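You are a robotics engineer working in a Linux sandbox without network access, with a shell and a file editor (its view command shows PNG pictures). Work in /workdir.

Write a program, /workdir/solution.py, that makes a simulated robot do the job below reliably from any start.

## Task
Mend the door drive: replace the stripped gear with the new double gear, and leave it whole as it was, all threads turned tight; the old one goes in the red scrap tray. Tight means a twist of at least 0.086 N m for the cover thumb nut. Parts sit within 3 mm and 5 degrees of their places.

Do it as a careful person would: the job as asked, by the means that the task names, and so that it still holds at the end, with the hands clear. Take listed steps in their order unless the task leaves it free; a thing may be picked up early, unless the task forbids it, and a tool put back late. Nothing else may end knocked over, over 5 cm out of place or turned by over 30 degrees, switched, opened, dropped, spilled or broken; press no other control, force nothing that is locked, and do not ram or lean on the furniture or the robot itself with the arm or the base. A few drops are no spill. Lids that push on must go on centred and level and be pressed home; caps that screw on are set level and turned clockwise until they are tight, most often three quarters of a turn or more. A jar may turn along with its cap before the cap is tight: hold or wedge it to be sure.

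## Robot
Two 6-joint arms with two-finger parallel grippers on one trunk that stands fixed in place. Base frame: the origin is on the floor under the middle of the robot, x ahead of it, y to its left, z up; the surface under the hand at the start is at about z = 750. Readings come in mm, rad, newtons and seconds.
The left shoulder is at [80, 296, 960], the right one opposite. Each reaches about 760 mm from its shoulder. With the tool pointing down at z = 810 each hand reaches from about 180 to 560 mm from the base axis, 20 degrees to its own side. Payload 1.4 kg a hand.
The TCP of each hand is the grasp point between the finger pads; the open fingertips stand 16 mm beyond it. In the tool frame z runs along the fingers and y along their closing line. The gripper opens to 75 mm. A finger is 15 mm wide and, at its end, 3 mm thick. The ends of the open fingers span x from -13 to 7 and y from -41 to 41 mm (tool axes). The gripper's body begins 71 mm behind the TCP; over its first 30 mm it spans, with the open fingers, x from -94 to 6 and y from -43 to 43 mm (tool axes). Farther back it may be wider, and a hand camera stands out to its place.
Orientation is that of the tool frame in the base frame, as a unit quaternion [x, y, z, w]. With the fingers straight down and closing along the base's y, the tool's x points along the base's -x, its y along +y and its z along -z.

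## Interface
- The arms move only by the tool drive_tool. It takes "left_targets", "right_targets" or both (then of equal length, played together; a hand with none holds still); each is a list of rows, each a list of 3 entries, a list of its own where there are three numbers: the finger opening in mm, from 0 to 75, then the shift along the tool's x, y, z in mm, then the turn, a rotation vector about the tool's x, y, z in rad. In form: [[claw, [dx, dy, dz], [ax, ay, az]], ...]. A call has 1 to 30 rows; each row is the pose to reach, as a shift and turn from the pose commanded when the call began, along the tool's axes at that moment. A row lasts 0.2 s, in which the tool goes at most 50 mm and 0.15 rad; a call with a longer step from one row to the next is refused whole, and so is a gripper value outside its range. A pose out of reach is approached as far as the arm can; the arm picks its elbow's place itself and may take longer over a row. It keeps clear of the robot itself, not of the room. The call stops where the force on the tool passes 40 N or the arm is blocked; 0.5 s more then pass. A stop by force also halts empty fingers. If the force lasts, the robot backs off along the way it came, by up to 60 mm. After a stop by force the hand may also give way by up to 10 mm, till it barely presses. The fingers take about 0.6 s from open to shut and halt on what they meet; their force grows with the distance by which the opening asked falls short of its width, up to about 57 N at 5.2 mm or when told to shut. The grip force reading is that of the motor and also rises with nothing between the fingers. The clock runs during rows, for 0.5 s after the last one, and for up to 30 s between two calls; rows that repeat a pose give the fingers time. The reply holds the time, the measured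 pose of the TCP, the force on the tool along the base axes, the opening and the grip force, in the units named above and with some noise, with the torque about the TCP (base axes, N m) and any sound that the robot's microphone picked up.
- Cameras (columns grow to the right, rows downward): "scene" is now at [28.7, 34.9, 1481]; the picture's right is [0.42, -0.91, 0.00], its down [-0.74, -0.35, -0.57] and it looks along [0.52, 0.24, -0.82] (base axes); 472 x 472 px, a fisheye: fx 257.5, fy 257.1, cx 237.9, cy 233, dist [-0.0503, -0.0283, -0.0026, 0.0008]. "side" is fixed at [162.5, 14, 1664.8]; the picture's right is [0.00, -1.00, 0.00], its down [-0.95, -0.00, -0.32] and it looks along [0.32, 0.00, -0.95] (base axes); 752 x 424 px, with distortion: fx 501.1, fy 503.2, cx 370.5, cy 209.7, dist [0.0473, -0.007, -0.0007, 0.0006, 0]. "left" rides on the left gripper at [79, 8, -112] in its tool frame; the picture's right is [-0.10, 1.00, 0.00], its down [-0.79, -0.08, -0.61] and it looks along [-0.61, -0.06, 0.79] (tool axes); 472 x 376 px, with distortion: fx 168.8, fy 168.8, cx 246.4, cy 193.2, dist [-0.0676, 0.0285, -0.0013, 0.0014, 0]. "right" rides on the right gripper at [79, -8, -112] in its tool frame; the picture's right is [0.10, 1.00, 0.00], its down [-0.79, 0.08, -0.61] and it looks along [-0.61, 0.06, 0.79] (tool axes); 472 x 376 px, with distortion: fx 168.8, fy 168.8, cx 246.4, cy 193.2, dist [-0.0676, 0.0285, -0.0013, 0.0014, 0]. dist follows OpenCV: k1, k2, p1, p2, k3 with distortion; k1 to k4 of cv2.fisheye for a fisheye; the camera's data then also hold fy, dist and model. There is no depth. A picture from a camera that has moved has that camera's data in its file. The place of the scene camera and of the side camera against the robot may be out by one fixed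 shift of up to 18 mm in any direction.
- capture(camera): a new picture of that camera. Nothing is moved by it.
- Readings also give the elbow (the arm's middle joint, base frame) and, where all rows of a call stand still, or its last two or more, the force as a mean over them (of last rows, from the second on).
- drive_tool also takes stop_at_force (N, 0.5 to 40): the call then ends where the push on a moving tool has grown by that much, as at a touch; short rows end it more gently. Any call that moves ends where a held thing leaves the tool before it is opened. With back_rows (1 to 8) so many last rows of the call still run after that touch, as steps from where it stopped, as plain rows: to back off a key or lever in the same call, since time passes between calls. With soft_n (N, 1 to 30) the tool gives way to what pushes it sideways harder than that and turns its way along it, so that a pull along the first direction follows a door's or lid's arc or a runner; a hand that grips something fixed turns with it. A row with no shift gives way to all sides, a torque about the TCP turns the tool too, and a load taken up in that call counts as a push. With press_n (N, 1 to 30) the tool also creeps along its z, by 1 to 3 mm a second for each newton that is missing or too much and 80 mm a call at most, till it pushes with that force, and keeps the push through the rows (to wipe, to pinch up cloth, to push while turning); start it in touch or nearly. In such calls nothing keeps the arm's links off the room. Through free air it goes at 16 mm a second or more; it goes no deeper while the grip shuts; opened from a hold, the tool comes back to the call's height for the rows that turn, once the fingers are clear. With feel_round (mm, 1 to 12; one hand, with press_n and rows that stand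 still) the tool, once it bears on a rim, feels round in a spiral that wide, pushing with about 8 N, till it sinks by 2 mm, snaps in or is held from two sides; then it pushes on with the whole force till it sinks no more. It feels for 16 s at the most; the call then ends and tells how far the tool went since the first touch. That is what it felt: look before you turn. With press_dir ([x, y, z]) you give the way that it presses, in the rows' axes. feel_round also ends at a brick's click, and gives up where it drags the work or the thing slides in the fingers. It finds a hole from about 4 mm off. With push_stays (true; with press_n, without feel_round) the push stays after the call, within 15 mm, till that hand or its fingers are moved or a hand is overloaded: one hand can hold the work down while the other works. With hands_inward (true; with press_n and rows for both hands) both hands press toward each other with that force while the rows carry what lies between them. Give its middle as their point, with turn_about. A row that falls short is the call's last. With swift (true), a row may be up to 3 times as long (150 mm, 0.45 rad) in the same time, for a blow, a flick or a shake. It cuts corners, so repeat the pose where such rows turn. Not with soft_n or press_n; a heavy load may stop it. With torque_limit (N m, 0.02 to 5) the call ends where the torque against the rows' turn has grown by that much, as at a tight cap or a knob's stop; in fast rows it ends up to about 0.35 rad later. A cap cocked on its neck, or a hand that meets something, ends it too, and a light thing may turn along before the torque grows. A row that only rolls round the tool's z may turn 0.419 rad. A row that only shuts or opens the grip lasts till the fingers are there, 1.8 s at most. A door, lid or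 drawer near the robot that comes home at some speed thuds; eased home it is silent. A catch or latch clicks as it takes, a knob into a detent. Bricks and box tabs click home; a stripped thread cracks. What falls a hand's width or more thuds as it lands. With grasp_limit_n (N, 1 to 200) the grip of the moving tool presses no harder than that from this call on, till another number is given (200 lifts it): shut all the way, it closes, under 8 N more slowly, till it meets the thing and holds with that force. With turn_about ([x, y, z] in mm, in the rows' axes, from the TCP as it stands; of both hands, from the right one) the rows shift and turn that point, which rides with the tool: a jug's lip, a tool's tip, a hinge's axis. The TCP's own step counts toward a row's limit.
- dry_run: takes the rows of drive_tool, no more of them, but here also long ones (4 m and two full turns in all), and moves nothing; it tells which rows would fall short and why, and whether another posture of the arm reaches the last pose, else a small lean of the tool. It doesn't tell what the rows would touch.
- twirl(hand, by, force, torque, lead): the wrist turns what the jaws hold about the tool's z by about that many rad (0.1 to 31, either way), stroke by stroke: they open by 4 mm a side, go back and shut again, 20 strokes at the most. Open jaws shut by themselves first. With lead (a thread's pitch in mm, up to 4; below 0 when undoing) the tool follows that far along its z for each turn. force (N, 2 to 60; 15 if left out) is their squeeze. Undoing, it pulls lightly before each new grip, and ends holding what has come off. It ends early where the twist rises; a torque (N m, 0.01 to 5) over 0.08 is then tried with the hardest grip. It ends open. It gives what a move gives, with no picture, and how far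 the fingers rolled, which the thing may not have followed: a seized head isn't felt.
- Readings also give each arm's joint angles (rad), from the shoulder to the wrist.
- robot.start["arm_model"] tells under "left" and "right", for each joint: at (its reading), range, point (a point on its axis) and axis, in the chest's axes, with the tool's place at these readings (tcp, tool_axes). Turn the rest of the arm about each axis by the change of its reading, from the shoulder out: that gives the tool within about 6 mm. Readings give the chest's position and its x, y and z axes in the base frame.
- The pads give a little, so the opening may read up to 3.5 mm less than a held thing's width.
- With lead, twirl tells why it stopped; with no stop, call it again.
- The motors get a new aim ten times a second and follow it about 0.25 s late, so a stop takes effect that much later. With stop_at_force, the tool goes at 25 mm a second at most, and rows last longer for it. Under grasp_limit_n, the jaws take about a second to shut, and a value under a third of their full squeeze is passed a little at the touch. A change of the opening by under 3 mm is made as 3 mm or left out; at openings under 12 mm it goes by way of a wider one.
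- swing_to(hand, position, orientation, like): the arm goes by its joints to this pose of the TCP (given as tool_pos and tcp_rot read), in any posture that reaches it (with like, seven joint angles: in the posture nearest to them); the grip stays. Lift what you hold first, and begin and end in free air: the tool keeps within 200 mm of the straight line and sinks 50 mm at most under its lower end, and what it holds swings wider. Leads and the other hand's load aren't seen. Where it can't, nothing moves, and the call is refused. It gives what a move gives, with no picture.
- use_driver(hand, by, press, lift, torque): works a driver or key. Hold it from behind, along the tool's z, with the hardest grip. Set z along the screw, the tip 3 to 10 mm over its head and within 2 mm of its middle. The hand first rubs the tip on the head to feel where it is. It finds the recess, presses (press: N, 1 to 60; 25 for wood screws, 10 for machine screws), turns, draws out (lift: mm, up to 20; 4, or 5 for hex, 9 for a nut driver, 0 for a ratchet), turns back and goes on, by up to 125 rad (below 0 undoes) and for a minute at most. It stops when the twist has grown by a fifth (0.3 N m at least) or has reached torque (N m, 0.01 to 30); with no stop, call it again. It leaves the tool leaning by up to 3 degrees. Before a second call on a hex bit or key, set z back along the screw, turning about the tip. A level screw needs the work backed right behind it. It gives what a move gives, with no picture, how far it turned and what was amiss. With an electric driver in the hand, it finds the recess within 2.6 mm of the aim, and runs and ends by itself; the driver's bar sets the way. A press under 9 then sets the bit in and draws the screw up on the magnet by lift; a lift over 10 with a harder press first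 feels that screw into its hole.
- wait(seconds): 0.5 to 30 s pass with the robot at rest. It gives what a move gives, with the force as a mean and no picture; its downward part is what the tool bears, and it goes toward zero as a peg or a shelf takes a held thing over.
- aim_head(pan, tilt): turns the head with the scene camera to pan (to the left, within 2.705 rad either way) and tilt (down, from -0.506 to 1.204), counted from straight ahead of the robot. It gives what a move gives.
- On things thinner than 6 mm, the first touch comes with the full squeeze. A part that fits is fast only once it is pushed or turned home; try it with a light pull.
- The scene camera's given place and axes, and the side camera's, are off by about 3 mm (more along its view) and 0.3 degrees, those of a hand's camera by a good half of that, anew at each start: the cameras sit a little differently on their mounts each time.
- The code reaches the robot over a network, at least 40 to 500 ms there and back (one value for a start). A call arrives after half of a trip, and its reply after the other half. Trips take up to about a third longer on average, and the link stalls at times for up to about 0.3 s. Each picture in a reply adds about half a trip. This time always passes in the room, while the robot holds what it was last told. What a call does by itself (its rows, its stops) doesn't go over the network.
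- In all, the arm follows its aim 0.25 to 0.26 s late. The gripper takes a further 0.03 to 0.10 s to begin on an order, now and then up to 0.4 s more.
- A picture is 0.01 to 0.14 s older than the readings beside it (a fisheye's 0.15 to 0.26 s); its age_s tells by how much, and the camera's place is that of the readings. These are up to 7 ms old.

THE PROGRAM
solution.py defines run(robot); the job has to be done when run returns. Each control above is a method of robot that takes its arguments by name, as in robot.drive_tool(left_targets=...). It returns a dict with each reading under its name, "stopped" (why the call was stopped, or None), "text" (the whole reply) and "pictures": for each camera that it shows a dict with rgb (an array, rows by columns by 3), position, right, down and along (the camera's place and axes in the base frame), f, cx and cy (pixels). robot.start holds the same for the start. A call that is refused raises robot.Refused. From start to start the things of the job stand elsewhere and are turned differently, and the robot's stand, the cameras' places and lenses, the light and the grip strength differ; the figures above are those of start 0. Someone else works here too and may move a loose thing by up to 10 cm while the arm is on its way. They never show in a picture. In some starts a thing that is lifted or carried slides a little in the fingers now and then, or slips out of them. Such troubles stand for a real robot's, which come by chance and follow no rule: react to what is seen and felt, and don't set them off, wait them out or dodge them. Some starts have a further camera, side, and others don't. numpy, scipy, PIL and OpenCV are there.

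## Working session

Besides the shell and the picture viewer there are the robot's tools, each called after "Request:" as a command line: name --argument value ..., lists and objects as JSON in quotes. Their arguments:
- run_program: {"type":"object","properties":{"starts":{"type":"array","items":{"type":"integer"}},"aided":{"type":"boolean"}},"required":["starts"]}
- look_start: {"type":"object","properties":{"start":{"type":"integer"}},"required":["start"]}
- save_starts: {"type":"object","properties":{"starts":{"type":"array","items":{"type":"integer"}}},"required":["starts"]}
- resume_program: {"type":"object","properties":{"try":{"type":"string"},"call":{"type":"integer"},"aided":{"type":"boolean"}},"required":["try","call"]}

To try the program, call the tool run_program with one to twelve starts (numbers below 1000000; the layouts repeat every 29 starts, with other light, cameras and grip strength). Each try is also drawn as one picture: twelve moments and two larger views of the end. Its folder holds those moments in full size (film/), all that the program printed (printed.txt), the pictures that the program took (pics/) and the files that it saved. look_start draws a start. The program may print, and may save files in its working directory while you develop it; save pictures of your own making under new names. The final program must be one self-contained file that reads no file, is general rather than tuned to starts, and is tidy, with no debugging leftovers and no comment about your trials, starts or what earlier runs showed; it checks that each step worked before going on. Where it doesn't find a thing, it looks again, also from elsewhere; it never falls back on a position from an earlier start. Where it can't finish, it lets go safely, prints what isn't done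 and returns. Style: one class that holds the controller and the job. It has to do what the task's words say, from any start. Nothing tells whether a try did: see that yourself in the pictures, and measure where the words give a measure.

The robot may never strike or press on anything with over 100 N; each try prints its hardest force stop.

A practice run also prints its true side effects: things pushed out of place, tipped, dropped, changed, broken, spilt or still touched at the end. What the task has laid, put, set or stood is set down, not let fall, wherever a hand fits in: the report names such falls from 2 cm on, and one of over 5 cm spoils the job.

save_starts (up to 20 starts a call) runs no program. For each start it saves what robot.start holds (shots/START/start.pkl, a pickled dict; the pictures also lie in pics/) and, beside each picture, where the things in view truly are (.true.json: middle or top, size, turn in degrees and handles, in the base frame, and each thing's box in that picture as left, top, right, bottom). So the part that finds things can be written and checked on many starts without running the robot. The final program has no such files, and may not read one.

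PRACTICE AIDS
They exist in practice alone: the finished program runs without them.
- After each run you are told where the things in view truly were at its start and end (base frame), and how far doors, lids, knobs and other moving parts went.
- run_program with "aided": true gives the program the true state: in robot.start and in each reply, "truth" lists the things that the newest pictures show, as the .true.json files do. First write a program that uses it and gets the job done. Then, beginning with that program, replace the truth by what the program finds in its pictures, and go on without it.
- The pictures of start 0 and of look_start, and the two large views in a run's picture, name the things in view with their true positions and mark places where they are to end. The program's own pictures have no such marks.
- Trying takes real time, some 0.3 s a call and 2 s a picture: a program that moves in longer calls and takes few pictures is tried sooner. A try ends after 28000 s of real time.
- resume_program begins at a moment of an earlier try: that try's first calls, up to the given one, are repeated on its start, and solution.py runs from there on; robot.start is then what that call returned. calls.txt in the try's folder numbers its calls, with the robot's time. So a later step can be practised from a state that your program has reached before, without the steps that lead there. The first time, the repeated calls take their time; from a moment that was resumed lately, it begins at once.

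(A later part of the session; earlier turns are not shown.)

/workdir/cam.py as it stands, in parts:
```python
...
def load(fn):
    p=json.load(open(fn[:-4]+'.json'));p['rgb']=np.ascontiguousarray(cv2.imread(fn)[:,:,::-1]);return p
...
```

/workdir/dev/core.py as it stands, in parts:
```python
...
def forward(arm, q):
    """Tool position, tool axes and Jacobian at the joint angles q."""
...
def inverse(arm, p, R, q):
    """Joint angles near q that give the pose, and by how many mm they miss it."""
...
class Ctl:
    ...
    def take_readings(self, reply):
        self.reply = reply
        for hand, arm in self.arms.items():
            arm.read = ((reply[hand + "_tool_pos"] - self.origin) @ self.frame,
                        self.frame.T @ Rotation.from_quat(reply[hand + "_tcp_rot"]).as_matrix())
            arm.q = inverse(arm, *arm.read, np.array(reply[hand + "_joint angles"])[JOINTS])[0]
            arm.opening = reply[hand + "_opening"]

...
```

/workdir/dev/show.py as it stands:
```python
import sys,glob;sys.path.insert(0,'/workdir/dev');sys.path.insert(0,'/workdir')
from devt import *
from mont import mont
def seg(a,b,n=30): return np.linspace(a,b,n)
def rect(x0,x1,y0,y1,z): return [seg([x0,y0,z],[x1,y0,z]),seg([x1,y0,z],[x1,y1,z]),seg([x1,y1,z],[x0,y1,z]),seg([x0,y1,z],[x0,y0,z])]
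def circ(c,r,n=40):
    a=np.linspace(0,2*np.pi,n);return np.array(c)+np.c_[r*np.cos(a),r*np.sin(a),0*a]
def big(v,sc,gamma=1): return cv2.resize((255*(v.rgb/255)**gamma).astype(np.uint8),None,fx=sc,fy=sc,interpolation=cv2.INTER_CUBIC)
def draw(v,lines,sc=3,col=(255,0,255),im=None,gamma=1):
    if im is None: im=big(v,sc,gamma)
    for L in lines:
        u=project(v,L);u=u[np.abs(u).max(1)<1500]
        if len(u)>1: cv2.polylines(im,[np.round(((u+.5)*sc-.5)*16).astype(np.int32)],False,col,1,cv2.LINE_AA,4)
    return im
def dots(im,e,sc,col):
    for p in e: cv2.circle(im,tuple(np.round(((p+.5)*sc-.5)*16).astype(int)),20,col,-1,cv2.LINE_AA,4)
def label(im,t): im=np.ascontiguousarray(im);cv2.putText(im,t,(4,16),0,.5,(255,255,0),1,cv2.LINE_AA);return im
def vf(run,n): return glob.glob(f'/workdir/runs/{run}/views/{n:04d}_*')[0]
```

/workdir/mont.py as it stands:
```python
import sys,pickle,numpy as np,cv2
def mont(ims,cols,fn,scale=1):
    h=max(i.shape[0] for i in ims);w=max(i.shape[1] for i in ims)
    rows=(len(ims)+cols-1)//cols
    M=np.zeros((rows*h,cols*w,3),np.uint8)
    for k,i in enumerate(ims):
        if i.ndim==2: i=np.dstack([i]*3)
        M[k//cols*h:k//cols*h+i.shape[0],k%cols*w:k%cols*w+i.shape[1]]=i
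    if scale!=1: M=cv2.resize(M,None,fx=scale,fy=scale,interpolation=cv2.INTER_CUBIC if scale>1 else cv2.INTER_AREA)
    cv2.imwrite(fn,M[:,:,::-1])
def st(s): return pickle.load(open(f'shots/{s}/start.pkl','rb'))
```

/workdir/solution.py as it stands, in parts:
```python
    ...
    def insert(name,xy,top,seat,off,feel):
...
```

View /workdir/v/a.png

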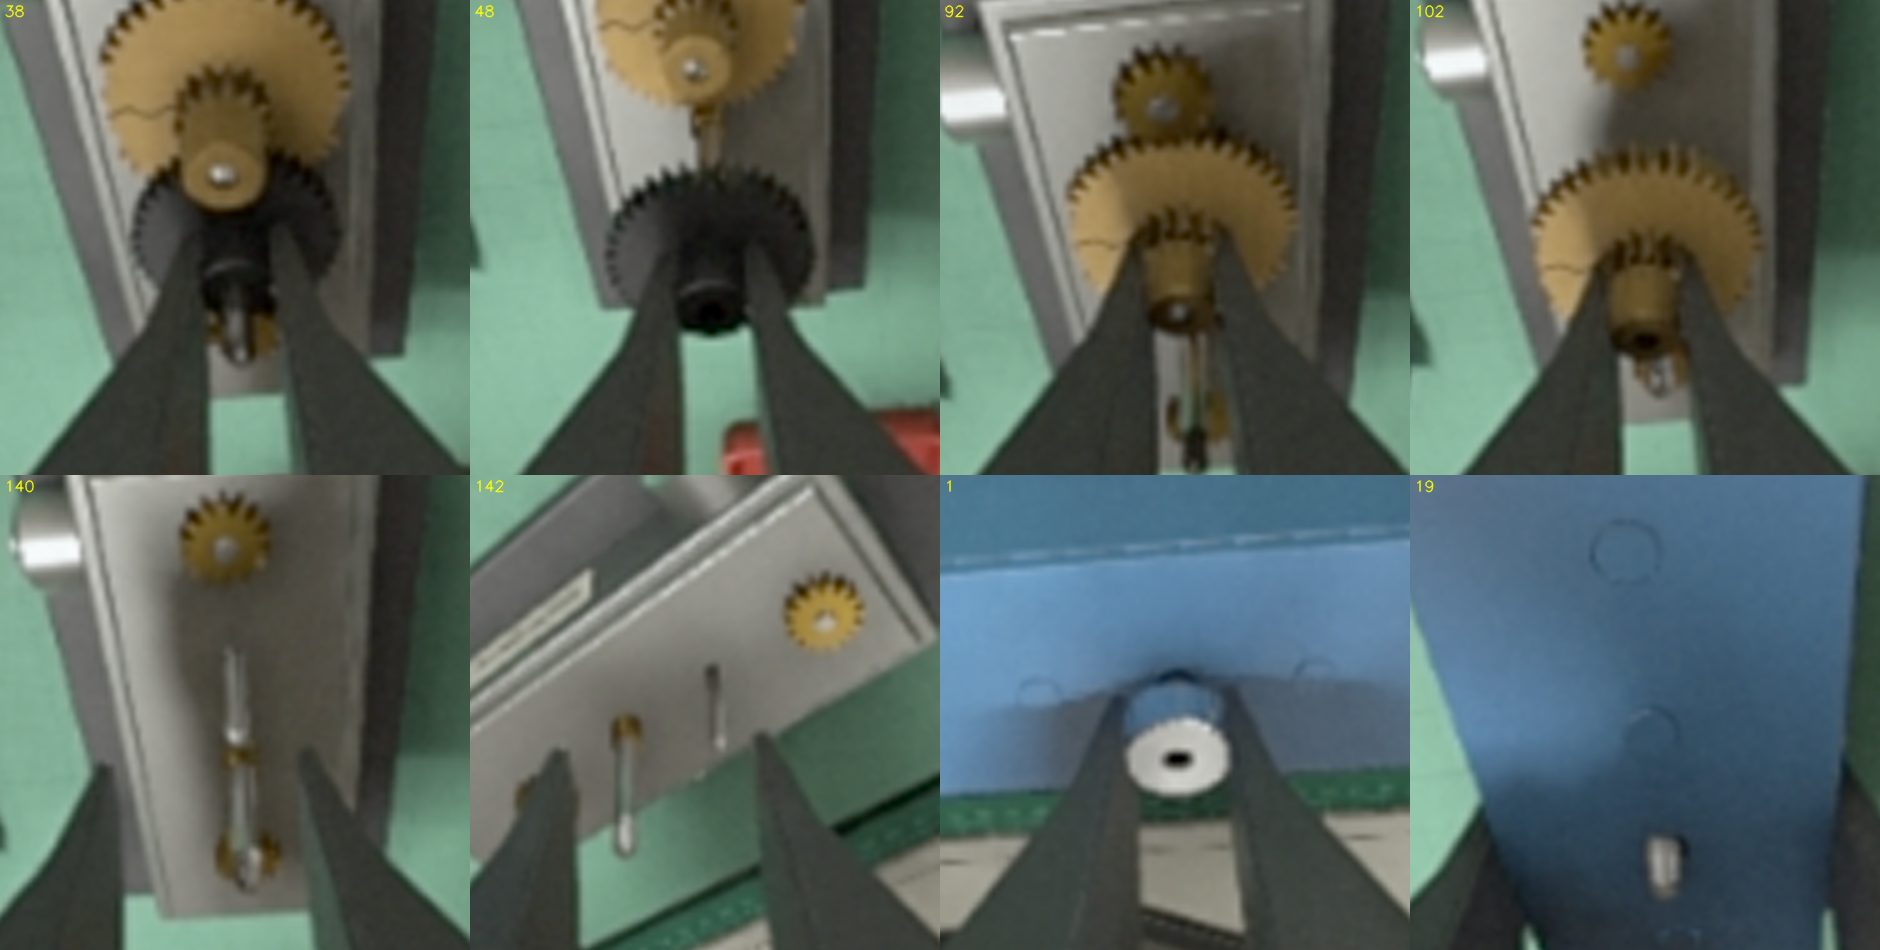

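```bash
cd /workdir; cat runs/006_start3/solution.py; cat > an6.py <<'EOF'
import sys;sys.path.insert(0,'dev')
from show import *
from types import SimpleNamespace as NS
for run in('004_start0',):
    st,LOG=pickle.load(open(f'runs/{run}/log.pkl','rb'))
    c=Ctl(NS(start=st));L=c.arms['left'];q=L.q.copy();pa=None;pq=None
    for k,h,p,R,r in LOG:
        if h!='left' or k=='pic': continue
        c.take_readings(r);aim=inverse(L,p,R,L.q)[0]
        if pa is not None: print(k[0],'daim',np.round((aim-pa)*1e3).astype(int),'dq',np.round((L.q-pq)*1e3,1),'lead',np.round((aim-L.q)*1e3,1),r['left_joint angles'][0])
        pa,pq=aim,L.q.copy()
EOF
python an6.py | head -66
```

```text
import sys;sys.path.insert(0,'/workdir/dev')
from devt import *
def run(robot):
    robot=Rec(robot);c=Ctl(robot);L=c.arms['left'];Rr=c.arms['right']
    c.move(Rr,[230,-360,960],hand_axes(0,0.1),within=20,speed=40)
    t=robot.truth['door drive'];c.set_frame([t['centre'][0],t['centre'][1],758],np.radians(t['yaw']))
    c.move(L,[0,0,125],hand_axes(0,0.26),within=5)
    mid=L.q.copy();out=[]
    def step(a,tag,n=1):
        c.send(L,[a]*n if np.ndim(a)==1 else list(a));out.append((tag,L.aim.copy(),L.q.copy(),L.read[0].copy(),np.array(c.reply['left_joint angles'])[JOINTS]))
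    step(mid,'mid')
    for j,d in [(0,.002),(1,.004),(2,.003),(3,.003),(4,.003)]:
        for k in [2,3,4,5,6,7,8,9,10,9,8,7,6,5,4,3,2,1,0,-1,-2,-3,-4,-5,-6,-7,-8,-4,-2,0]:
            a=mid.copy();a[j]+=k*d;step(a,f'j{j}')
    rng=np.random.default_rng(0)
    for k in range(14):
        tgt=mid+rng.uniform(-.012,.012,6)
        amps=np.linspace(1.7,0.4,12)*(-1)**np.arange(12)
        step([tgt+a*JOINT_FRICTION for a in amps]+[tgt],'dither')
    pickle.dump((L,out),open('log.pkl','wb'))
w daim [0 0 0 0 0 0] dq [ 0.1  0.6 -1.3  0.7  0.   0.1] lead [  1.5  18.  -21.1   0.5 -10.2 -11.4] 0.532
w daim [0 0 0 0 0 0] dq [-0.2  1.3 -2.4  0.9 -2.   0. ] lead [  1.7  16.7 -18.6  -0.4  -8.2 -11.5] 0.532
g daim [  0  10  64 -74   0   0] dq [ -0.2  13.1  36.6 -68.    0.2  -3.1] lead [ 1.9 13.6  8.3 -6.  -8.4 -8.3] 0.532
g daim [ -2   7 -12   5  -1  -2] dq [-0.3  6.5  1.  -1.   1.1  0.1] lead [ -0.   14.4  -4.6  -0.2 -10.1 -10.6] 0.532
g daim [ -2   7 -12   5  -1  -2] dq [ 0.7  8.5 -1.8 -0.3  1.  -1.5] lead [ -3.   13.4 -14.9   5.  -11.7 -11.4] 0.532
g daim [ -2   7 -12   5  -1  -2] dq [ -2.5   7.8 -13.9   2.2  -0.2  -3.1] lead [ -2.7  13.1 -13.2   7.8 -12.  -10.4] 0.529
g daim [ -2   8 -12   5  -1  -2] dq [ -0.7   6.6 -11.1  -1.4   0.7  -0.6] lead [ -4.2  14.  -14.6  14.2 -13.3 -11.9] 0.529
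g daim [ -4  15 -25  10  -1  -4] dq [ -1.9  13.3 -24.6  11.2  -3.1  -6. ] lead [ -6.7  16.  -15.3  13.3 -11.3 -10.2] 0.527
g daim [ -4  16 -26  11  -1  -4] dq [ -3.5  16.  -25.3   9.5  -0.9  -3.4] lead [ -7.5  15.6 -16.   14.5 -11.5 -11. ] 0.524
g daim [ 2 -8 13 -5  1  2] dq [ 0.5 -0.1 -0.7  0.7  0.1  0.5] lead [ -5.9   7.8  -2.2   8.4 -11.1  -9.4] 0.524
g daim [ 2 -8 13 -5  1  2] dq [ 0.2 -0.7  1.6 -0.9  0.1  0.2] lead [ -3.9   0.8   9.1   4.  -10.6  -7.5] 0.524
g daim [ 2 -8 13 -5  1  2] dq [ 0.8 -0.8 22.1 -1.  -0.7 -0.8] lead [-2.5 -6.2 -0.2 -0.2 -9.3 -4.6] 0.525
g daim [ 2 -8 12 -5  1  2] dq [ 1.   0.   3.7  0.3 -0.5 -0.9] lead [ -1.3 -13.7   8.7  -5.6  -8.3  -1.5] 0.527
g daim [  4 -15  25 -10   1   4] dq [  1.8 -13.4  30.  -12.7  -0.1   1.7] lead [  1.4 -15.4   3.4  -2.9  -7.    1.1] 0.529
g daim [  5 -15  24 -10   1   4] dq [  2.5 -15.5  22.4  -7.    0.6   2.5] lead [  3.4 -14.6   5.1  -5.5  -6.5   3.1] 0.531
g daim [  5 -15  24  -9   1   4] dq [  4.4 -13.9  25.1 -11.3   0.8   2.4] lead [  3.6 -15.2   3.5  -3.5  -6.2   5.2] 0.536
g daim [  5 -14  23  -9   1   5] dq [  5.1 -11.4  16.1  -5.    1.2   5. ] lead [  3.2 -18.1  10.5  -7.5  -6.2   4.7] 0.539
g daim [  5 -14  22  -9   1   5] dq [  3.7 -14.9  25.6 -11.3  -1.1   3.8] lead [  4.3 -17.3   7.3  -5.   -3.9   5.6] 0.545
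g daim [  5 -14  22  -8   1   5] dq [  4.3 -17.2  24.   -9.    1.3   4.2] lead [  4.8 -14.    5.4  -4.4  -4.    6. ] 0.548
g daim [ -5  14 -22   8  -1  -5] dq [-1.1  2.5 -3.   2.1 -2.5 -0.9] lead [  1.1  -2.7 -13.7   1.9  -2.7   2.2] 0.548
g daim [ -5  14 -22   9  -1  -5] dq [ -3.    2.  -24.3   2.    0.7   0.4] lead [ -0.6   9.4 -11.9   8.6  -4.6  -2.8] 0.545
g daim [ -5  14 -23   9  -1  -5] dq [ -1.7   7.3 -19.5   4.1  -1.1  -1.3] lead [ -3.6  16.4 -15.5  13.6  -4.7  -6.1] 0.543
g daim [ -5  15 -24   9  -1  -4] dq [ -0.6  16.2 -24.6  10.7   1.5  -0.9] lead [ -7.6  14.7 -14.4  12.1  -7.3  -9.7] 0.541
g daim [-4 -4  7 -2 -1 -4] dq [-5.8 -1.8  1.8 -1.7 -1.2 -5.6] lead [-5.7 12.3 -9.4 11.4 -7.  -7.9] 0.536
g daim [-4 -4  7 -2 -1 -4] dq [-3.2 -0.5  1.2 -0.5 -0.8 -3.1] lead [-6.4  8.6 -3.9  9.6 -7.2 -8.5] 0.532
g daim [-4 -4  7 -2 -1 -4] dq [-3.7  0.1  0.7 -0.4  1.2 -2. ] lead [ -6.6   4.5   2.1   7.8  -9.4 -10.4] 0.529
g daim [-4 -4  7 -2 -1 -4] dq [-2.9  0.1  3.5  0.7 -1.2 -2.1] lead [ -7.6   0.3   5.1   4.8  -9.2 -12.1] 0.527
g daim [-8 -8 13 -4 -2 -8] dq [-8.6  0.  15.7 -0.7 -0.  -8.3] lead [ -7.   -7.7   2.2   1.2 -11.1 -11.5] 0.517
g daim [-8 -8 13 -4 -2 -8] dq [-7.4 -1.4  9.4 -1.5 -0.6 -7.6] lead [ -7.5 -14.1   5.3  -1.4 -12.5 -11.7] 0.51
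g daim [ 4  4 -6  2  1  4] dq [ 1.8  0.5  0.5  2.7 -2.2  0.1] lead [ -5.3 -10.8  -1.4  -2.1  -9.3  -7.9] 0.511
g daim [ 4  4 -6  2  1  4] dq [ 0.5  0.2  0.5 -0.7  0.1  0.5] lead [-1.8 -7.  -8.2  0.7 -8.4 -4.5] 0.513
g daim [ 4  4 -6  2  1  4] dq [ 2.2  0.5 -0.8  0.1  0.2 -0.4] lead [ -0.1  -3.6 -13.8   2.7  -7.6  -0.2] 0.515
g daim [ 4  4 -6  2  1  4] dq [ 1.2  0.6 -4.7  0.1  0.8  1.2] lead [  2.7  -0.1 -15.5   4.8  -7.4   2.4] 0.517
g daim [  8   8 -13   4   2   8] dq [  6.   -1.3 -12.5  -0.8   1.2   5.5] lead [  4.6   9.3 -16.2  10.   -6.6   4.5] 0.522
g daim [  8   8 -14   5   2   8] dq [  7.4   2.4 -14.5   5.   -1.4   7. ] lead [  5.   15.3 -15.2   9.7  -3.3   5.1] 0.529
g daim [  8   9 -14   5   2   7] dq [ 10.4   8.8 -15.8   2.2   1.3  10.4] lead [  2.3  15.1 -13.3  12.4  -2.7   2.2] 0.539
g daim [  8   9 -14   5   2   7] dq [  5.5  10.9 -18.   10.6  -1.4   3.7] lead [ 4.5 12.9 -9.6  6.9  0.5  6. ] 0.546
g daim [  8   9 -15   5   2   7] dq [  8.4   9.1 -15.6   6.2   2.    6.3] lead [ 3.7 12.8 -8.6  6.   0.5  7. ] 0.553
g daim [  8   9 -15   5   2   7] dq [  5.6   8.7 -11.1   1.7  -0.5   5.7] lead [  5.6  13.2 -12.5   9.8   2.8   8.6] 0.559
g daim [-8 -9 15 -5 -2 -7] dq [-1.3 -0.5  0.5 -0.  -0.1  0.6] lead [-0.7  4.6  2.   4.3  1.1  0.7] 0.557
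g daim [-8 -9 15 -5 -2 -7] dq [-4.  -1.   8.3 -0.8  0.3 -1.6] lead [-4.2 -3.4  8.4 -0.2 -1.1 -5. ] 0.553
g daim [-8 -9 14 -5 -2 -7] dq [-4.7  0.6  8.7  1.4 -0.7 -4.2] lead [ -7.2 -12.7  13.9  -6.6  -2.3  -8.3] 0.55
g daim [-8 -9 14 -5 -2 -7] dq [-9.3 -3.3 19.9 -3.9 -1.8 -6.8] lead [ -5.6 -17.9   7.9  -7.6  -2.4  -8.9] 0.541
g daim [ 0 -1 -6  7  0  0] dq [-0.4  2.2 -3.7  3.8  1.6 -0.6] lead [ -5.2 -21.3   5.6  -4.1  -4.   -8.3] 0.539
g daim [ 0 -1 -6  7  0  0] dq [-0.  -7.5  4.6 -3.5 -1.2 -0.4] lead [ -5.2 -15.   -5.    6.6  -2.8  -7.8] 0.539
g daim [ 0 -1 -6  7  0  0] dq [ 0.1  1.6 -3.3  6.1  1.5  0.6] lead [ -5.3 -17.8  -7.9   7.8  -4.3  -8.4] 0.539
g daim [ 0 -1 -6  7  0  0] dq [-0.2 -2.   0.4  3.8 -0.5 -2. ] lead [ -5.2 -16.8 -14.5  11.4  -3.8  -6.4] 0.539
g daim [  0  -2 -13  15   0   0] dq [  0.3  -2.4 -10.4  12.9   0.1   0.3] lead [ -5.5 -16.4 -16.8  13.2  -3.9  -6.7] 0.539
g daim [  0  -2 -13  15   0   0] dq [ -0.6   0.3 -18.1  17.8  -0.1  -0.6] lead [ -4.9 -18.5 -11.8  10.3  -3.7  -6.1] 0.539
g daim [ 0  1  7 -7  0  0] dq [ 0.   0.1  0.3 -0.4  0.  -0. ] lead [ -4.9 -17.7  -5.5   3.2  -3.7  -6.1] 0.539
g daim [ 0  1  6 -7  0  0] dq [-0. -0.  0. -0. -0. -0.] lead [ -4.9 -16.7   1.   -4.2  -3.7  -6.1] 0.539
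g daim [ 0  1  6 -7  0  0] dq [ 0.7 -1.9  4.1 -6.3  1.   2.6] lead [ -5.6 -13.9   3.3  -5.3  -4.7  -8.7] 0.539
g daim [ 0  1  6 -7  0  0] dq [-1.1 -0.3  0.7 -4.8 -1.7 -1.5] lead [ -4.5 -12.6   8.9  -7.8  -3.   -7.2] 0.539
g daim [  0   2  12 -15   0   0] dq [  0.6   0.1  11.9 -13.7   2.4   0.3] lead [ -5.1 -10.5   9.4  -8.7  -5.4  -7.5] 0.539
g daim [  0   2  12 -14   0   0] dq [  0.5   1.1  11.  -12.2   0.1   0.5] lead [ -5.6  -9.1  10.3 -11.   -5.5  -8. ] 0.539
g daim [  0   3  12 -14   0   0] dq [ -1.   -1.6  15.2 -15.8  -1.9  -0.7] lead [-4.6 -4.9  6.9 -9.6 -3.5 -7.4] 0.539
g daim [  0   3  11 -14   0   0] dq [ -0.6   1.4  12.7 -16.2  -2.   -2.1] lead [-4.  -3.4  5.5 -7.6 -1.6 -5.2] 0.539
g daim [  0   3  11 -14   0   0] dq [  1.2  -0.1   7.1 -13.2   1.    0.5] lead [-5.2 -0.   9.3 -8.6 -2.6 -5.7] 0.539
g daim [  0   3  11 -14   0   0] dq [ -0.1  -0.1  10.9 -12.5   2.5   1.5] lead [ -5.1   3.5   9.1 -10.1  -5.1  -7.2] 0.539
g daim [  0  -3 -11  14   0   0] dq [-0.2 -0.5  0.1 -1.6  0.3 -0.1] lead [-4.9  0.5 -1.6  5.5 -5.4 -7. ] 0.539
g daim [  0  -3 -11  14   0   0] dq [ 0.4 -0.8 -0.6 11.6 -1.5 -0.9] lead [ -5.3  -1.7 -12.1   8.1  -3.9  -6.2] 0.539
g daim [  0  -3 -11  14   0   0] dq [ -0.9  -0.7 -10.1  10.8  -0.    1. ] lead [ -4.4  -4.  -13.2  11.6  -3.9  -7.2] 0.539
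g daim [  0  -3 -12  14   0   0] dq [ -0.    0.  -13.8  15.8  -0.3  -0.1] lead [ -4.4  -6.7 -11.1  10.2  -3.5  -7.1] 0.539
g daim [0 0 0 0 0 0] dq [-0.1  1.8 -8.6  6.8 -0.  -0.1] lead [-4.3 -8.5 -2.5  3.4 -3.5 -7. ] 0.538
w daim [0 0 0 0 0 0] dq [-0.1  0.3 -0.9  0.6 -0.  -0.1] lead [-4.2 -8.8 -1.6  2.8 -3.5 -6.9] 0.538
g daim [0 0 0 0 0 0] dq [-0.2 -0.3  0.1  0.2 -0.  -0.2] lead [-4.  -8.5 -1.6  2.5 -3.4 -6.7] 0.538
```

```bash
cd /workdir; cat > an7.py <<'EOF'
import sys;sys.path.insert(0,'dev')
from show import *
import matplotlib;matplotlib.use('Agg');import matplotlib.pyplot as plt
L,out=pickle.load(open('runs/006_start3/log.pkl','rb'))
mid=out[0][1];p0,R0,J=forward(L,mid);print(J[:3].T)
fig,ax=plt.subplots(2,3,figsize=(18,10));ax=ax.ravel()
for j in range(5):
    idx=[i for i,o in enumerate(out) if o[0]==f'j{j}'];idx=[idx[0]-1]+idx
    a=np.array([out[i][1][j]-mid[j] for i in idx])*1e3;P=np.array([out[i][3] for i in idx]);d=J[:3,j]
    q=(P-P[0])@d/(d@d)*1e3;off=P-P[0]-np.outer(q/1e3,d)
    ax[j].plot(a,q,'.-');ax[j].plot(a,np.linalg.norm(off,axis=1),'r.');ax[j].set_title(f'joint index {j} lever {np.linalg.norm(d):.0f}');ax[j].grid()
plt.savefig('v/a.png',dpi=80)
EOF
python an7.py
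```

```text
Traceback (most recent call last):
  File "/workdir/an7.py", line 3, in <module>
    import matplotlib;matplotlib.use('Agg');import matplotlib.pyplot as plt
    ^^^^^^^^^^^^^^^^^
ModuleNotFoundError: No module named 'matplotlib'
```

View /workdir/v/a.png

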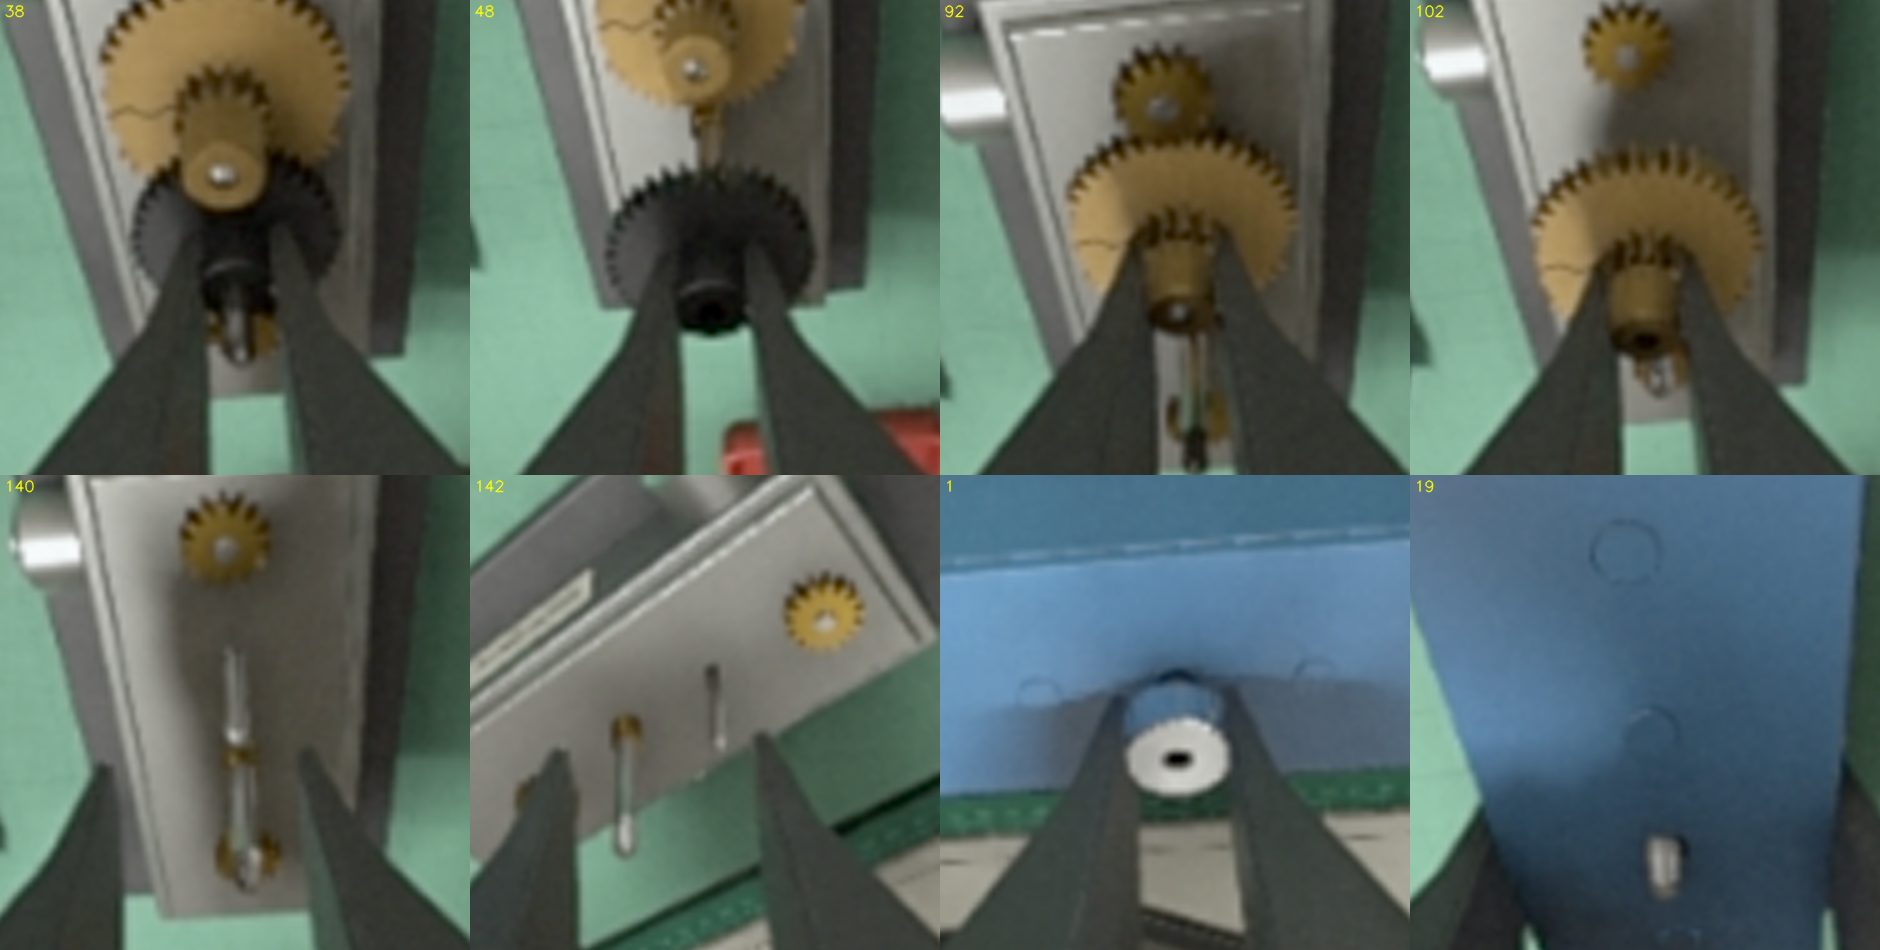

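```bash
cd /workdir; cat > an7.py <<'EOF'
import sys;sys.path.insert(0,'dev')
from show import *
L,out=pickle.load(open('runs/006_start3/log.pkl','rb'))
mid=out[0][1];p0,R0,J=forward(L,mid);print(J[:3].T)
np.set_printoptions(precision=1,linewidth=250)
for j in range(5):
    idx=[i for i,o in enumerate(out) if o[0]==f'j{j}'];idx=[idx[0]-1]+idx
    a=np.array([out[i][1][j]-mid[j] for i in idx])*1e3;P=np.array([out[i][3] for i in idx]);d=J[:3,j]
    q=(P-P[0])@d/(d@d)*1e3;off=P-P[0]-np.outer(q/1e3,d)
    print('joint',j,'lever',np.linalg.norm(d).round(),'lead0',((mid-out[idx[0]][2])*1e3))
    f=lambda x:' '.join('%5.1f'%v for v in x)
    print('aim ',f(a));print('q   ',f(q));print('off ',f(np.linalg.norm(off,axis=1)))
EOF
python an7.py
```

```text
[[ 406.24 -258.79    0.  ]
 [ -41.57  -65.29 -461.67]
 [-133.96 -210.37 -261.38]
 [-131.76 -206.92   -9.28]
 [-143.62   91.46   -0.07]
 [   0.13  -44.03    0.21]]
joint 0 lever 482.0 lead0 [-0.8  1.4 -0.4  3.5 -1.3 -1.2]
aim    0.0   4.0   6.0   8.0  10.0  12.0  14.0  16.0  18.0  20.0  18.0  16.0  14.0  12.0  10.0   8.0   6.0   4.0   2.0   0.0  -2.0  -4.0  -6.0  -8.0 -10.0 -12.0 -14.0 -16.0  -8.0  -4.0   0.0
q      0.0   1.0   3.6   3.7   4.1   5.0   7.9   9.9  13.5  13.6  13.6  13.2  12.5  12.1  12.3   8.4   7.9   7.6   7.6   5.8   2.6   1.5   0.7  -3.0  -4.4  -5.6  -7.5  -9.4  -6.8  -3.6  -3.2
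off    0.0   0.3   0.1   0.2   1.7   1.7   2.2   1.2   1.1   1.1   1.1   1.2   1.3   1.2   1.5   1.4   1.3   1.3   1.3   1.2   1.2   1.5   1.2   0.9   1.3   1.3   1.4   1.2   0.9   1.0   1.0
joint 1 lever 468.0 lead0 [ 2.3  2.2 -4.1  4.1 -1.7 -2.1]
aim    0.0   8.0  12.0  16.0  20.0  24.0  28.0  32.0  36.0  40.0  36.0  32.0  28.0  24.0  20.0  16.0  12.0   8.0   4.0   0.0  -4.0  -8.0 -12.0 -16.0 -20.0 -24.0 -28.0 -32.0 -16.0  -8.0   0.0
q      0.0   1.6   1.8   6.8   7.4   9.4  13.2  16.9  19.1  21.9  21.7  21.7  21.4  22.3  22.6  19.5  19.9  18.4  17.5  16.8  13.5  12.4   4.4   3.8  -1.0  -8.2  -7.4 -11.1 -10.2 -10.4  -8.8
off    0.0   0.8   0.3   1.6   1.4   1.0   0.7   0.7   0.3   0.2   0.3   0.6   0.6   0.2   0.8   0.5   0.6   0.8   0.4   0.4   0.5   0.5   0.4   1.1   0.8   0.8   1.8   1.7   1.2   1.4   1.4
joint 2 lever 361.0 lead0 [  1.2  17.8 -15.3   8.3  -1.9  -2.7]
aim    0.0   6.0   9.0  12.0  15.0  18.0  21.0  24.0  27.0  30.0  27.0  24.0  21.0  18.0  15.0  12.0   9.0   6.0   3.0   0.0  -3.0  -6.0  -9.0 -12.0 -15.0 -18.0 -21.0 -24.0 -12.0  -6.0   0.0
q      0.0   3.3   8.5  14.8  22.9  22.3  23.1  27.8  28.3  31.8  33.9  26.9  27.1  25.9  24.8  22.8  15.1  15.1  12.4  11.3   3.9   4.4   3.6  -5.3 -12.2 -10.8 -11.8 -14.6 -12.4  -1.1  13.2
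off    0.0   0.4   0.6   1.2   1.8   1.9   1.7   2.3   2.2   2.4   1.5   1.0   2.7   1.8   1.9   1.5   1.1   1.6   1.0   1.0   2.1   1.8   1.9   1.1   1.0   1.2   1.2   0.9   1.5   2.4   2.6
joint 3 lever 245.0 lead0 [  2.3  11.3 -23.7  12.4  -1.9   1. ]
aim    0.0   6.0   9.0  12.0  15.0  18.0  21.0  24.0  27.0  30.0  27.0  24.0  21.0  18.0  15.0  12.0   9.0   6.0   3.0   0.0  -3.0  -6.0  -9.0 -12.0 -15.0 -18.0 -21.0 -24.0 -12.0  -6.0   0.0
q      0.0   1.3   8.4   7.7  13.1  12.1  15.0  14.7  19.7  19.5  19.5  22.7  21.5  16.7  15.9  12.1  11.9   0.7   1.2   1.8 -10.0  -8.6  -9.1  -9.1 -18.4 -18.2 -17.9 -27.3 -18.2  -6.6   3.1
off    0.0   1.2   1.9   2.0   2.1   2.4   2.3   2.1   1.1   1.4   1.3   1.5   1.6   2.5   2.6   3.9   3.7   2.8   2.7   2.5   2.3   2.2   2.2   2.2   2.4   2.4   2.3   2.5   1.8   1.9   0.8
joint 4 lever 170.0 lead0 [  0.3  10.4 -22.1   8.1  -3.   -0.6]
aim    0.0   6.0   9.0  12.0  15.0  18.0  21.0  24.0  27.0  30.0  27.0  24.0  21.0  18.0  15.0  12.0   9.0   6.0   3.0   0.0  -3.0  -6.0  -9.0 -12.0 -15.0 -18.0 -21.0 -24.0 -12.0  -6.0   0.0
q      0.0  -0.5   2.6   3.7   7.6   6.9  10.0  15.2  16.9  20.9  20.1  16.5  17.0  14.7  20.3  14.1  10.8  11.0   7.8   5.2   2.0   2.0  -0.9  -8.1 -11.5 -11.5 -15.4 -18.9 -16.3  -9.6  -1.1
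off    0.0   1.4   1.3   1.4   0.7   1.0   0.9   0.8   2.5   3.1   3.0   3.4   3.3   2.8   1.8   2.1   2.7   2.4   1.3   1.4   1.7   1.7   1.7   1.7   1.6   1.6   1.7   1.7   1.4   1.2   1.3
```

```bash
cd /workdir; cat > an8.py <<'EOF'
import sys;sys.path.insert(0,'dev')
from show import *
L,out=pickle.load(open('runs/006_start3/log.pkl','rb'))
mid=out[0][1];p0,R0,J=forward(L,mid);print(mid)
t=J[:3,0]/np.linalg.norm(J[:3,0]);B=np.array([t,np.cross(UP,t),UP])
np.set_printoptions(precision=1,linewidth=250,formatter={'float':lambda x:'%6.1f'%x})
for o in out[:95]:
    print(o[0],(o[1]-mid)*1e3,'|',B@(o[3]-out[0][3]),'|',(o[4]-out[0][4])*1e3)
EOF
python an8.py; head -30 runs/006_start3/calls.txt | tr '\n' ';'
```

```text
[ 0.57  0.86  0.97  1.18  1.35 -0.99]
mid [   0.0    0.0    0.0    0.0    0.0    0.0] | [   0.0    0.0    0.0] | [   0.0    0.0    0.0    0.0    0.0    0.0]
j0 [   4.0    0.0    0.0    0.0    0.0    0.0] | [   0.5    0.2   -0.2] | [   2.0    0.0    0.0    0.0    0.0    2.0]
j0 [   6.0    0.0    0.0    0.0    0.0    0.0] | [   1.7    0.0   -0.1] | [   4.0    0.0    0.0    0.0    0.0    2.0]
j0 [   8.0    0.0    0.0    0.0    0.0    0.0] | [   1.8    0.2    0.0] | [   4.0    0.0   -2.0    0.0    0.0    0.0]
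j0 [  10.0    0.0    0.0    0.0    0.0    0.0] | [   2.0   -0.9   -1.5] | [   5.0    0.0    3.0    0.0    0.0    0.0]
j0 [  12.0    0.0    0.0    0.0    0.0    0.0] | [   2.4   -1.0   -1.4] | [   5.0    0.0    5.0    0.0    0.0    2.0]
j0 [  14.0    0.0    0.0    0.0    0.0    0.0] | [   3.8   -1.4   -1.7] | [   9.0    0.0    5.0   -2.0    0.0    0.0]
j0 [  16.0    0.0    0.0    0.0    0.0    0.0] | [   4.8   -0.6   -1.0] | [  11.0    0.0    3.0    0.0    0.0    2.0]
j0 [  18.0    0.0    0.0    0.0    0.0    0.0] | [   6.5   -0.7   -0.8] | [  14.0    0.0    2.0    0.0    0.0    0.0]
j0 [  20.0    0.0    0.0    0.0    0.0    0.0] | [   6.6   -0.8   -0.8] | [  14.0    0.0    2.0    0.0    0.0    2.0]
j0 [  18.0    0.0    0.0    0.0    0.0    0.0] | [   6.6   -0.8   -0.8] | [  14.0    0.0    2.0    0.0    0.0    2.0]
j0 [  16.0    0.0    0.0    0.0    0.0    0.0] | [   6.3   -0.8   -0.9] | [  14.0    0.0    3.0    0.0    0.0    0.0]
j0 [  14.0    0.0    0.0    0.0    0.0    0.0] | [   6.0   -0.9   -1.0] | [  12.0    0.0    2.0    0.0    0.0    0.0]
j0 [  12.0    0.0    0.0    0.0    0.0    0.0] | [   5.8   -0.9   -0.8] | [  12.0    0.0    2.0    0.0    0.0    0.0]
j0 [  10.0    0.0    0.0    0.0    0.0    0.0] | [   5.9   -1.0   -1.1] | [  12.0    0.0    2.0    0.0    0.0    0.0]
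j0 [   8.0    0.0    0.0    0.0    0.0    0.0] | [   4.0   -0.7   -1.2] | [   9.0    0.0    2.0    0.0    0.0    0.0]
j0 [   6.0    0.0    0.0    0.0    0.0    0.0] | [   3.8   -0.8   -1.0] | [   9.0    0.0    2.0    0.0    0.0    0.0]
j0 [   4.0    0.0    0.0    0.0    0.0    0.0] | [   3.6   -0.9   -1.0] | [   9.0    0.0    3.0    0.0    0.0    2.0]
j0 [   2.0    0.0    0.0    0.0    0.0    0.0] | [   3.6   -0.9   -1.0] | [   9.0    0.0    3.0    0.0    0.0    2.0]
j0 [   0.0    0.0    0.0    0.0    0.0    0.0] | [   2.8   -0.8   -0.8] | [   7.0    0.0    3.0    0.0    0.0    2.0]
j0 [  -2.0    0.0    0.0    0.0    0.0    0.0] | [   1.3   -0.9   -0.9] | [   4.0    0.0    3.0    0.0    0.0    2.0]
j0 [  -4.0    0.0    0.0    0.0    0.0    0.0] | [   0.7   -1.0   -1.1] | [   2.0    0.0    3.0    0.0    0.0    0.0]
j0 [  -6.0    0.0    0.0    0.0    0.0    0.0] | [   0.3   -0.9   -0.9] | [   2.0    0.0    3.0    0.0    0.0    2.0]
j0 [  -8.0    0.0    0.0    0.0    0.0    0.0] | [  -1.5   -0.7   -0.6] | [  -2.0    0.0    3.0    0.0    0.0    2.0]
j0 [ -10.0    0.0    0.0    0.0    0.0    0.0] | [  -2.1   -0.8   -1.0] | [  -3.0    0.0    3.0    0.0    0.0    2.0]
j0 [ -12.0    0.0    0.0    0.0    0.0    0.0] | [  -2.7   -0.8   -1.0] | [  -5.0    0.0    3.0    0.0    0.0    0.0]
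j0 [ -14.0    0.0    0.0    0.0    0.0    0.0] | [  -3.6   -1.0   -1.0] | [  -7.0    0.0    3.0    0.0    0.0    2.0]
j0 [ -16.0    0.0    0.0    0.0    0.0    0.0] | [  -4.5   -0.9   -0.8] | [  -8.0    0.0    3.0    0.0    0.0    0.0]
j0 [  -8.0    0.0    0.0    0.0    0.0    0.0] | [  -3.3   -0.8   -0.5] | [  -5.0   -1.0    2.0    0.0    0.0    2.0]
j0 [  -4.0    0.0    0.0    0.0    0.0    0.0] | [  -1.7   -0.9   -0.6] | [  -3.0   -1.0    3.0    0.0    0.0    2.0]
j0 [   0.0    0.0    0.0    0.0    0.0    0.0] | [  -1.5   -0.7   -0.6] | [  -2.0    0.0    2.0    0.0    0.0    0.0]
j1 [   0.0    8.0    0.0    0.0    0.0    0.0] | [  -2.3   -1.0   -1.3] | [  -3.0    0.0    3.0    0.0    0.0    2.0]
j1 [   0.0   12.0    0.0    0.0    0.0    0.0] | [  -1.6   -0.6   -1.5] | [  -3.0    0.0    3.0   -2.0    0.0    2.0]
j1 [   0.0   16.0    0.0    0.0    0.0    0.0] | [  -2.0   -2.8   -3.5] | [  -3.0    4.0    7.0    3.0   -1.0    0.0]
j1 [   0.0   20.0    0.0    0.0    0.0    0.0] | [  -1.7   -2.7   -3.8] | [  -2.0    4.0    7.0    1.0    0.0    0.0]
j1 [   0.0   24.0    0.0    0.0    0.0    0.0] | [  -1.1   -2.4   -4.8] | [  -2.0    6.0    7.0    0.0   -1.0    2.0]
j1 [   0.0   28.0    0.0    0.0    0.0    0.0] | [  -2.0   -2.2   -6.6] | [  -3.0   13.0    2.0    3.0   -1.0    0.0]
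j1 [   0.0   32.0    0.0    0.0    0.0    0.0] | [  -1.2   -2.7   -8.3] | [  -2.0   16.0    2.0    3.0   -1.0    0.0]
j1 [   0.0   36.0    0.0    0.0    0.0    0.0] | [  -1.3   -2.4   -9.4] | [  -2.0   18.0    5.0   -2.0   -1.0    0.0]
j1 [   0.0   40.0    0.0    0.0    0.0    0.0] | [  -1.7   -2.6  -10.7] | [  -3.0   20.0    5.0   -2.0   -1.0    0.0]
j1 [   0.0   36.0    0.0    0.0    0.0    0.0] | [  -1.7   -2.7  -10.6] | [  -3.0   20.0    5.0   -2.0   -1.0    0.0]
j1 [   0.0   32.0    0.0    0.0    0.0    0.0] | [  -1.8   -3.0  -10.5] | [  -3.0   20.0    5.0    0.0   -1.0    0.0]
j1 [   0.0   28.0    0.0    0.0    0.0    0.0] | [  -1.4   -2.9  -10.4] | [  -2.0   20.0    5.0    0.0   -1.0    0.0]
j1 [   0.0   24.0    0.0    0.0    0.0    0.0] | [  -1.4   -2.3  -10.9] | [  -2.0   20.0    7.0   -4.0    0.0    0.0]
j1 [   0.0   20.0    0.0    0.0    0.0    0.0] | [  -1.6   -3.3  -10.9] | [  -3.0   20.0    7.0    0.0    0.0    0.0]
j1 [   0.0   16.0    0.0    0.0    0.0    0.0] | [  -1.7   -2.7   -9.5] | [  -3.0   20.0    3.0    1.0    0.0    0.0]
j1 [   0.0   12.0    0.0    0.0    0.0    0.0] | [  -1.1   -2.7   -9.7] | [  -2.0   20.0    3.0    0.0    0.0    0.0]
j1 [   0.0    8.0    0.0    0.0    0.0    0.0] | [  -2.1   -2.7   -9.0] | [  -5.0   18.0    2.0    3.0   -1.0    0.0]
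j1 [   0.0    4.0    0.0    0.0    0.0    0.0] | [  -1.2   -2.1   -8.7] | [  -2.0   18.0    0.0    1.0    2.0    2.0]
j1 [   0.0    0.0    0.0    0.0    0.0    0.0] | [  -1.2   -1.8   -8.4] | [  -2.0   18.0    0.0    0.0    0.0    0.0]
j1 [   0.0   -4.0    0.0    0.0    0.0    0.0] | [  -1.1   -2.0   -6.8] | [  -2.0   14.0    2.0    1.0    0.0    2.0]
j1 [   0.0   -8.0    0.0    0.0    0.0    0.0] | [  -1.1   -1.9   -6.3] | [  -2.0   13.0    2.0    1.0    0.0    0.0]
j1 [   0.0  -12.0    0.0    0.0    0.0    0.0] | [  -1.2   -1.4   -2.6] | [  -2.0   -1.0   12.0   -7.0    0.0    2.0]
j1 [   0.0  -16.0    0.0    0.0    0.0    0.0] | [  -1.2   -2.1   -2.2] | [  -2.0   -3.0   14.0   -6.0    0.0    0.0]
j1 [   0.0  -20.0    0.0    0.0    0.0    0.0] | [  -1.4   -1.5    0.0] | [  -2.0   -3.0    5.0    1.0    0.0    0.0]
j1 [   0.0  -24.0    0.0    0.0    0.0    0.0] | [  -1.0   -0.8    3.3] | [  -2.0  -17.0   17.0   -9.0    0.0    2.0]
j1 [   0.0  -28.0    0.0    0.0    0.0    0.0] | [  -1.1   -1.9    3.1] | [  -2.0  -17.0   19.0   -7.0    0.0    2.0]
j1 [   0.0  -32.0    0.0    0.0    0.0    0.0] | [  -1.3   -1.5    4.8] | [  -2.0  -19.0   12.0   -2.0    0.0    0.0]
j1 [   0.0  -16.0    0.0    0.0    0.0    0.0] | [  -1.0   -1.0    4.3] | [  -2.0  -17.0   12.0   -4.0    2.0    2.0]
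j1 [   0.0   -8.0    0.0    0.0    0.0    0.0] | [  -0.7   -1.1    4.4] | [  -2.0  -17.0   12.0   -4.0    0.0    2.0]
j1 [   0.0    0.0    0.0    0.0    0.0    0.0] | [  -1.0   -1.4    3.7] | [  -2.0  -15.0   14.0   -6.0    0.0    2.0]
j2 [   0.0    0.0    6.0    0.0    0.0    0.0] | [  -0.8   -1.9    2.6] | [  -2.0  -15.0   16.0   -4.0    0.0    2.0]
j2 [   0.0    0.0    9.0    0.0    0.0    0.0] | [  -0.8   -3.1    1.1] | [  -2.0  -14.0   21.0   -6.0    0.0    2.0]
j2 [   0.0    0.0   12.0    0.0    0.0    0.0] | [  -1.8   -4.4   -0.8] | [  -3.0  -14.0   28.0   -7.0    0.0    0.0]
j2 [   0.0    0.0   15.0    0.0    0.0    0.0] | [  -0.6   -5.8   -3.5] | [   0.0  -14.0   37.0  -11.0    0.0    2.0]
j2 [   0.0    0.0   18.0    0.0    0.0    0.0] | [  -0.9   -5.6   -3.4] | [  -2.0  -14.0   37.0  -11.0    0.0    0.0]
j2 [   0.0    0.0   21.0    0.0    0.0    0.0] | [  -1.1   -5.9   -3.5] | [  -2.0  -14.0   37.0  -11.0    0.0    0.0]
j2 [   0.0    0.0   24.0    0.0    0.0    0.0] | [  -0.6   -6.7   -5.1] | [   0.0  -12.0   42.0  -13.0    0.0    2.0]
j2 [   0.0    0.0   27.0    0.0    0.0    0.0] | [  -0.9   -6.8   -5.2] | [  -2.0  -14.0   42.0  -13.0    0.0    2.0]
j2 [   0.0    0.0   30.0    0.0    0.0    0.0] | [  -1.0   -7.5   -6.3] | [  -2.0  -14.0   45.0  -13.0    0.0    2.0]
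j2 [   0.0    0.0   27.0    0.0    0.0    0.0] | [  -0.8   -8.7   -6.2] | [  -2.0  -14.0   47.0  -11.0    0.0    2.0]
j2 [   0.0    0.0   24.0    0.0    0.0    0.0] | [  -1.1   -7.4   -4.0] | [  -2.0  -12.0   35.0   -4.0    0.0    0.0]
j2 [   0.0    0.0   21.0    0.0    0.0    0.0] | [  -0.4   -6.2   -5.2] | [   0.0  -10.0   37.0  -11.0    0.0    2.0]
j2 [   0.0    0.0   18.0    0.0    0.0    0.0] | [  -0.8   -6.6   -4.3] | [  -2.0  -12.0   35.0   -7.0    0.0    0.0]
j2 [   0.0    0.0   15.0    0.0    0.0    0.0] | [  -0.9   -6.2   -4.1] | [  -2.0  -10.0   33.0   -7.0    0.0    2.0]
j2 [   0.0    0.0   12.0    0.0    0.0    0.0] | [  -1.0   -5.9   -3.3] | [  -2.0  -12.0   31.0   -6.0    0.0    2.0]
j2 [   0.0    0.0    9.0    0.0    0.0    0.0] | [  -0.7   -4.3   -1.0] | [  -2.0  -12.0   23.0   -4.0    0.0    0.0]
j2 [   0.0    0.0    6.0    0.0    0.0    0.0] | [  -0.5   -4.0   -1.3] | [   0.0  -12.0   23.0   -4.0    0.0    2.0]
j2 [   0.0    0.0    3.0    0.0    0.0    0.0] | [  -0.9   -3.8   -0.2] | [  -2.0  -12.0   21.0   -4.0    0.0    0.0]
j2 [   0.0    0.0    0.0    0.0    0.0    0.0] | [  -0.6   -3.5    0.1] | [   0.0  -12.0   21.0   -4.0    0.0    2.0]
j2 [   0.0    0.0   -3.0    0.0    0.0    0.0] | [  -0.3   -0.9    1.3] | [   0.0  -12.0   14.0   -9.0    0.0    2.0]
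j2 [   0.0    0.0   -6.0    0.0    0.0    0.0] | [  -0.7   -1.2    1.3] | [  -2.0  -12.0   14.0   -7.0    0.0    0.0]
j2 [   0.0    0.0   -9.0    0.0    0.0    0.0] | [  -0.7   -0.9    1.5] | [  -2.0  -12.0   14.0   -9.0    0.0    2.0]
j2 [   0.0    0.0  -12.0    0.0    0.0    0.0] | [  -0.8    0.8    4.3] | [  -2.0  -12.0    5.0   -4.0    0.0    0.0]
j2 [   0.0    0.0  -15.0    0.0    0.0    0.0] | [  -1.1    2.4    6.2] | [  -2.0  -12.0   -4.0   -4.0    0.0    2.0]
j2 [   0.0    0.0  -18.0    0.0    0.0    0.0] | [  -0.7    2.2    5.7] | [   0.0  -12.0   -2.0   -4.0    0.0    2.0]
j2 [   0.0    0.0  -21.0    0.0    0.0    0.0] | [  -0.7    2.4    6.0] | [   0.0  -12.0   -4.0   -4.0    0.0    2.0]
j2 [   0.0    0.0  -24.0    0.0    0.0    0.0] | [  -0.8    2.9    6.9] | [   0.0  -12.0   -5.0   -4.0    0.0    2.0]
j2 [   0.0    0.0  -12.0    0.0    0.0    0.0] | [  -0.4    2.7    6.0] | [   0.0  -12.0   -2.0   -7.0    0.0    2.0]
j2 [   0.0    0.0   -6.0    0.0    0.0    0.0] | [  -1.0    0.7    2.3] | [  -2.0  -10.0    9.0   -9.0    0.0    2.0]
j2 [   0.0    0.0    0.0    0.0    0.0    0.0] | [  -1.6   -2.8   -1.5] | [  -2.0  -10.0   23.0  -11.0    0.0    0.0]
j3 [   0.0    0.0    0.0    6.0    0.0    0.0] | [  -1.1   -3.2   -0.5] | [  -2.0  -10.0   21.0   -7.0    0.0    2.0]
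j3 [   0.0    0.0    0.0    9.0    0.0    0.0] | [  -0.5   -5.0    0.0] | [   0.0  -10.0   17.0    3.0    0.0    2.0]
j3 [   0.0    0.0    0.0   12.0    0.0    0.0] | [  -0.6   -4.8    0.2] | [  -2.0  -10.0   17.0    3.0    0.0    2.0]
j3 [   0.0    0.0    0.0   15.0    0.0    0.0] | [  -0.3   -6.1   -0.1] | [   0.0  -10.0   17.0   10.0    0.0    2.0]
1 2.6 s drive_tool;2 8.0 s drive_tool;3 8.8 s drive_tool;4 9.5 s drive_tool;5 10.3 s drive_tool;6 11.1 s drive_tool;7 11.8 s drive_tool;8 12.6 s drive_tool;9 13.4 s drive_tool;10 14.2 s drive_tool;11 14.9 s drive_tool;12 15.7 s drive_tool;13 16.5 s drive_tool;14 17.3 s drive_tool;15 18.0 s drive_tool;16 18.8 s drive_tool;17 19.6 s drive_tool;18 20.4 s drive_tool;19 21.1 s drive_tool;20 21.9 s drive_tool;21 22.7 s drive_tool;22 23.5 s drive_tool;23 24.2 s drive_tool;24 25.0 s drive_tool;25 25.8 s drive_tool;26 26.5 s drive_tool;27 27.3 s drive_tool;28 28.1 s drive_tool;29 28.9 s drive_tool;30 29.6 s drive_tool;
```

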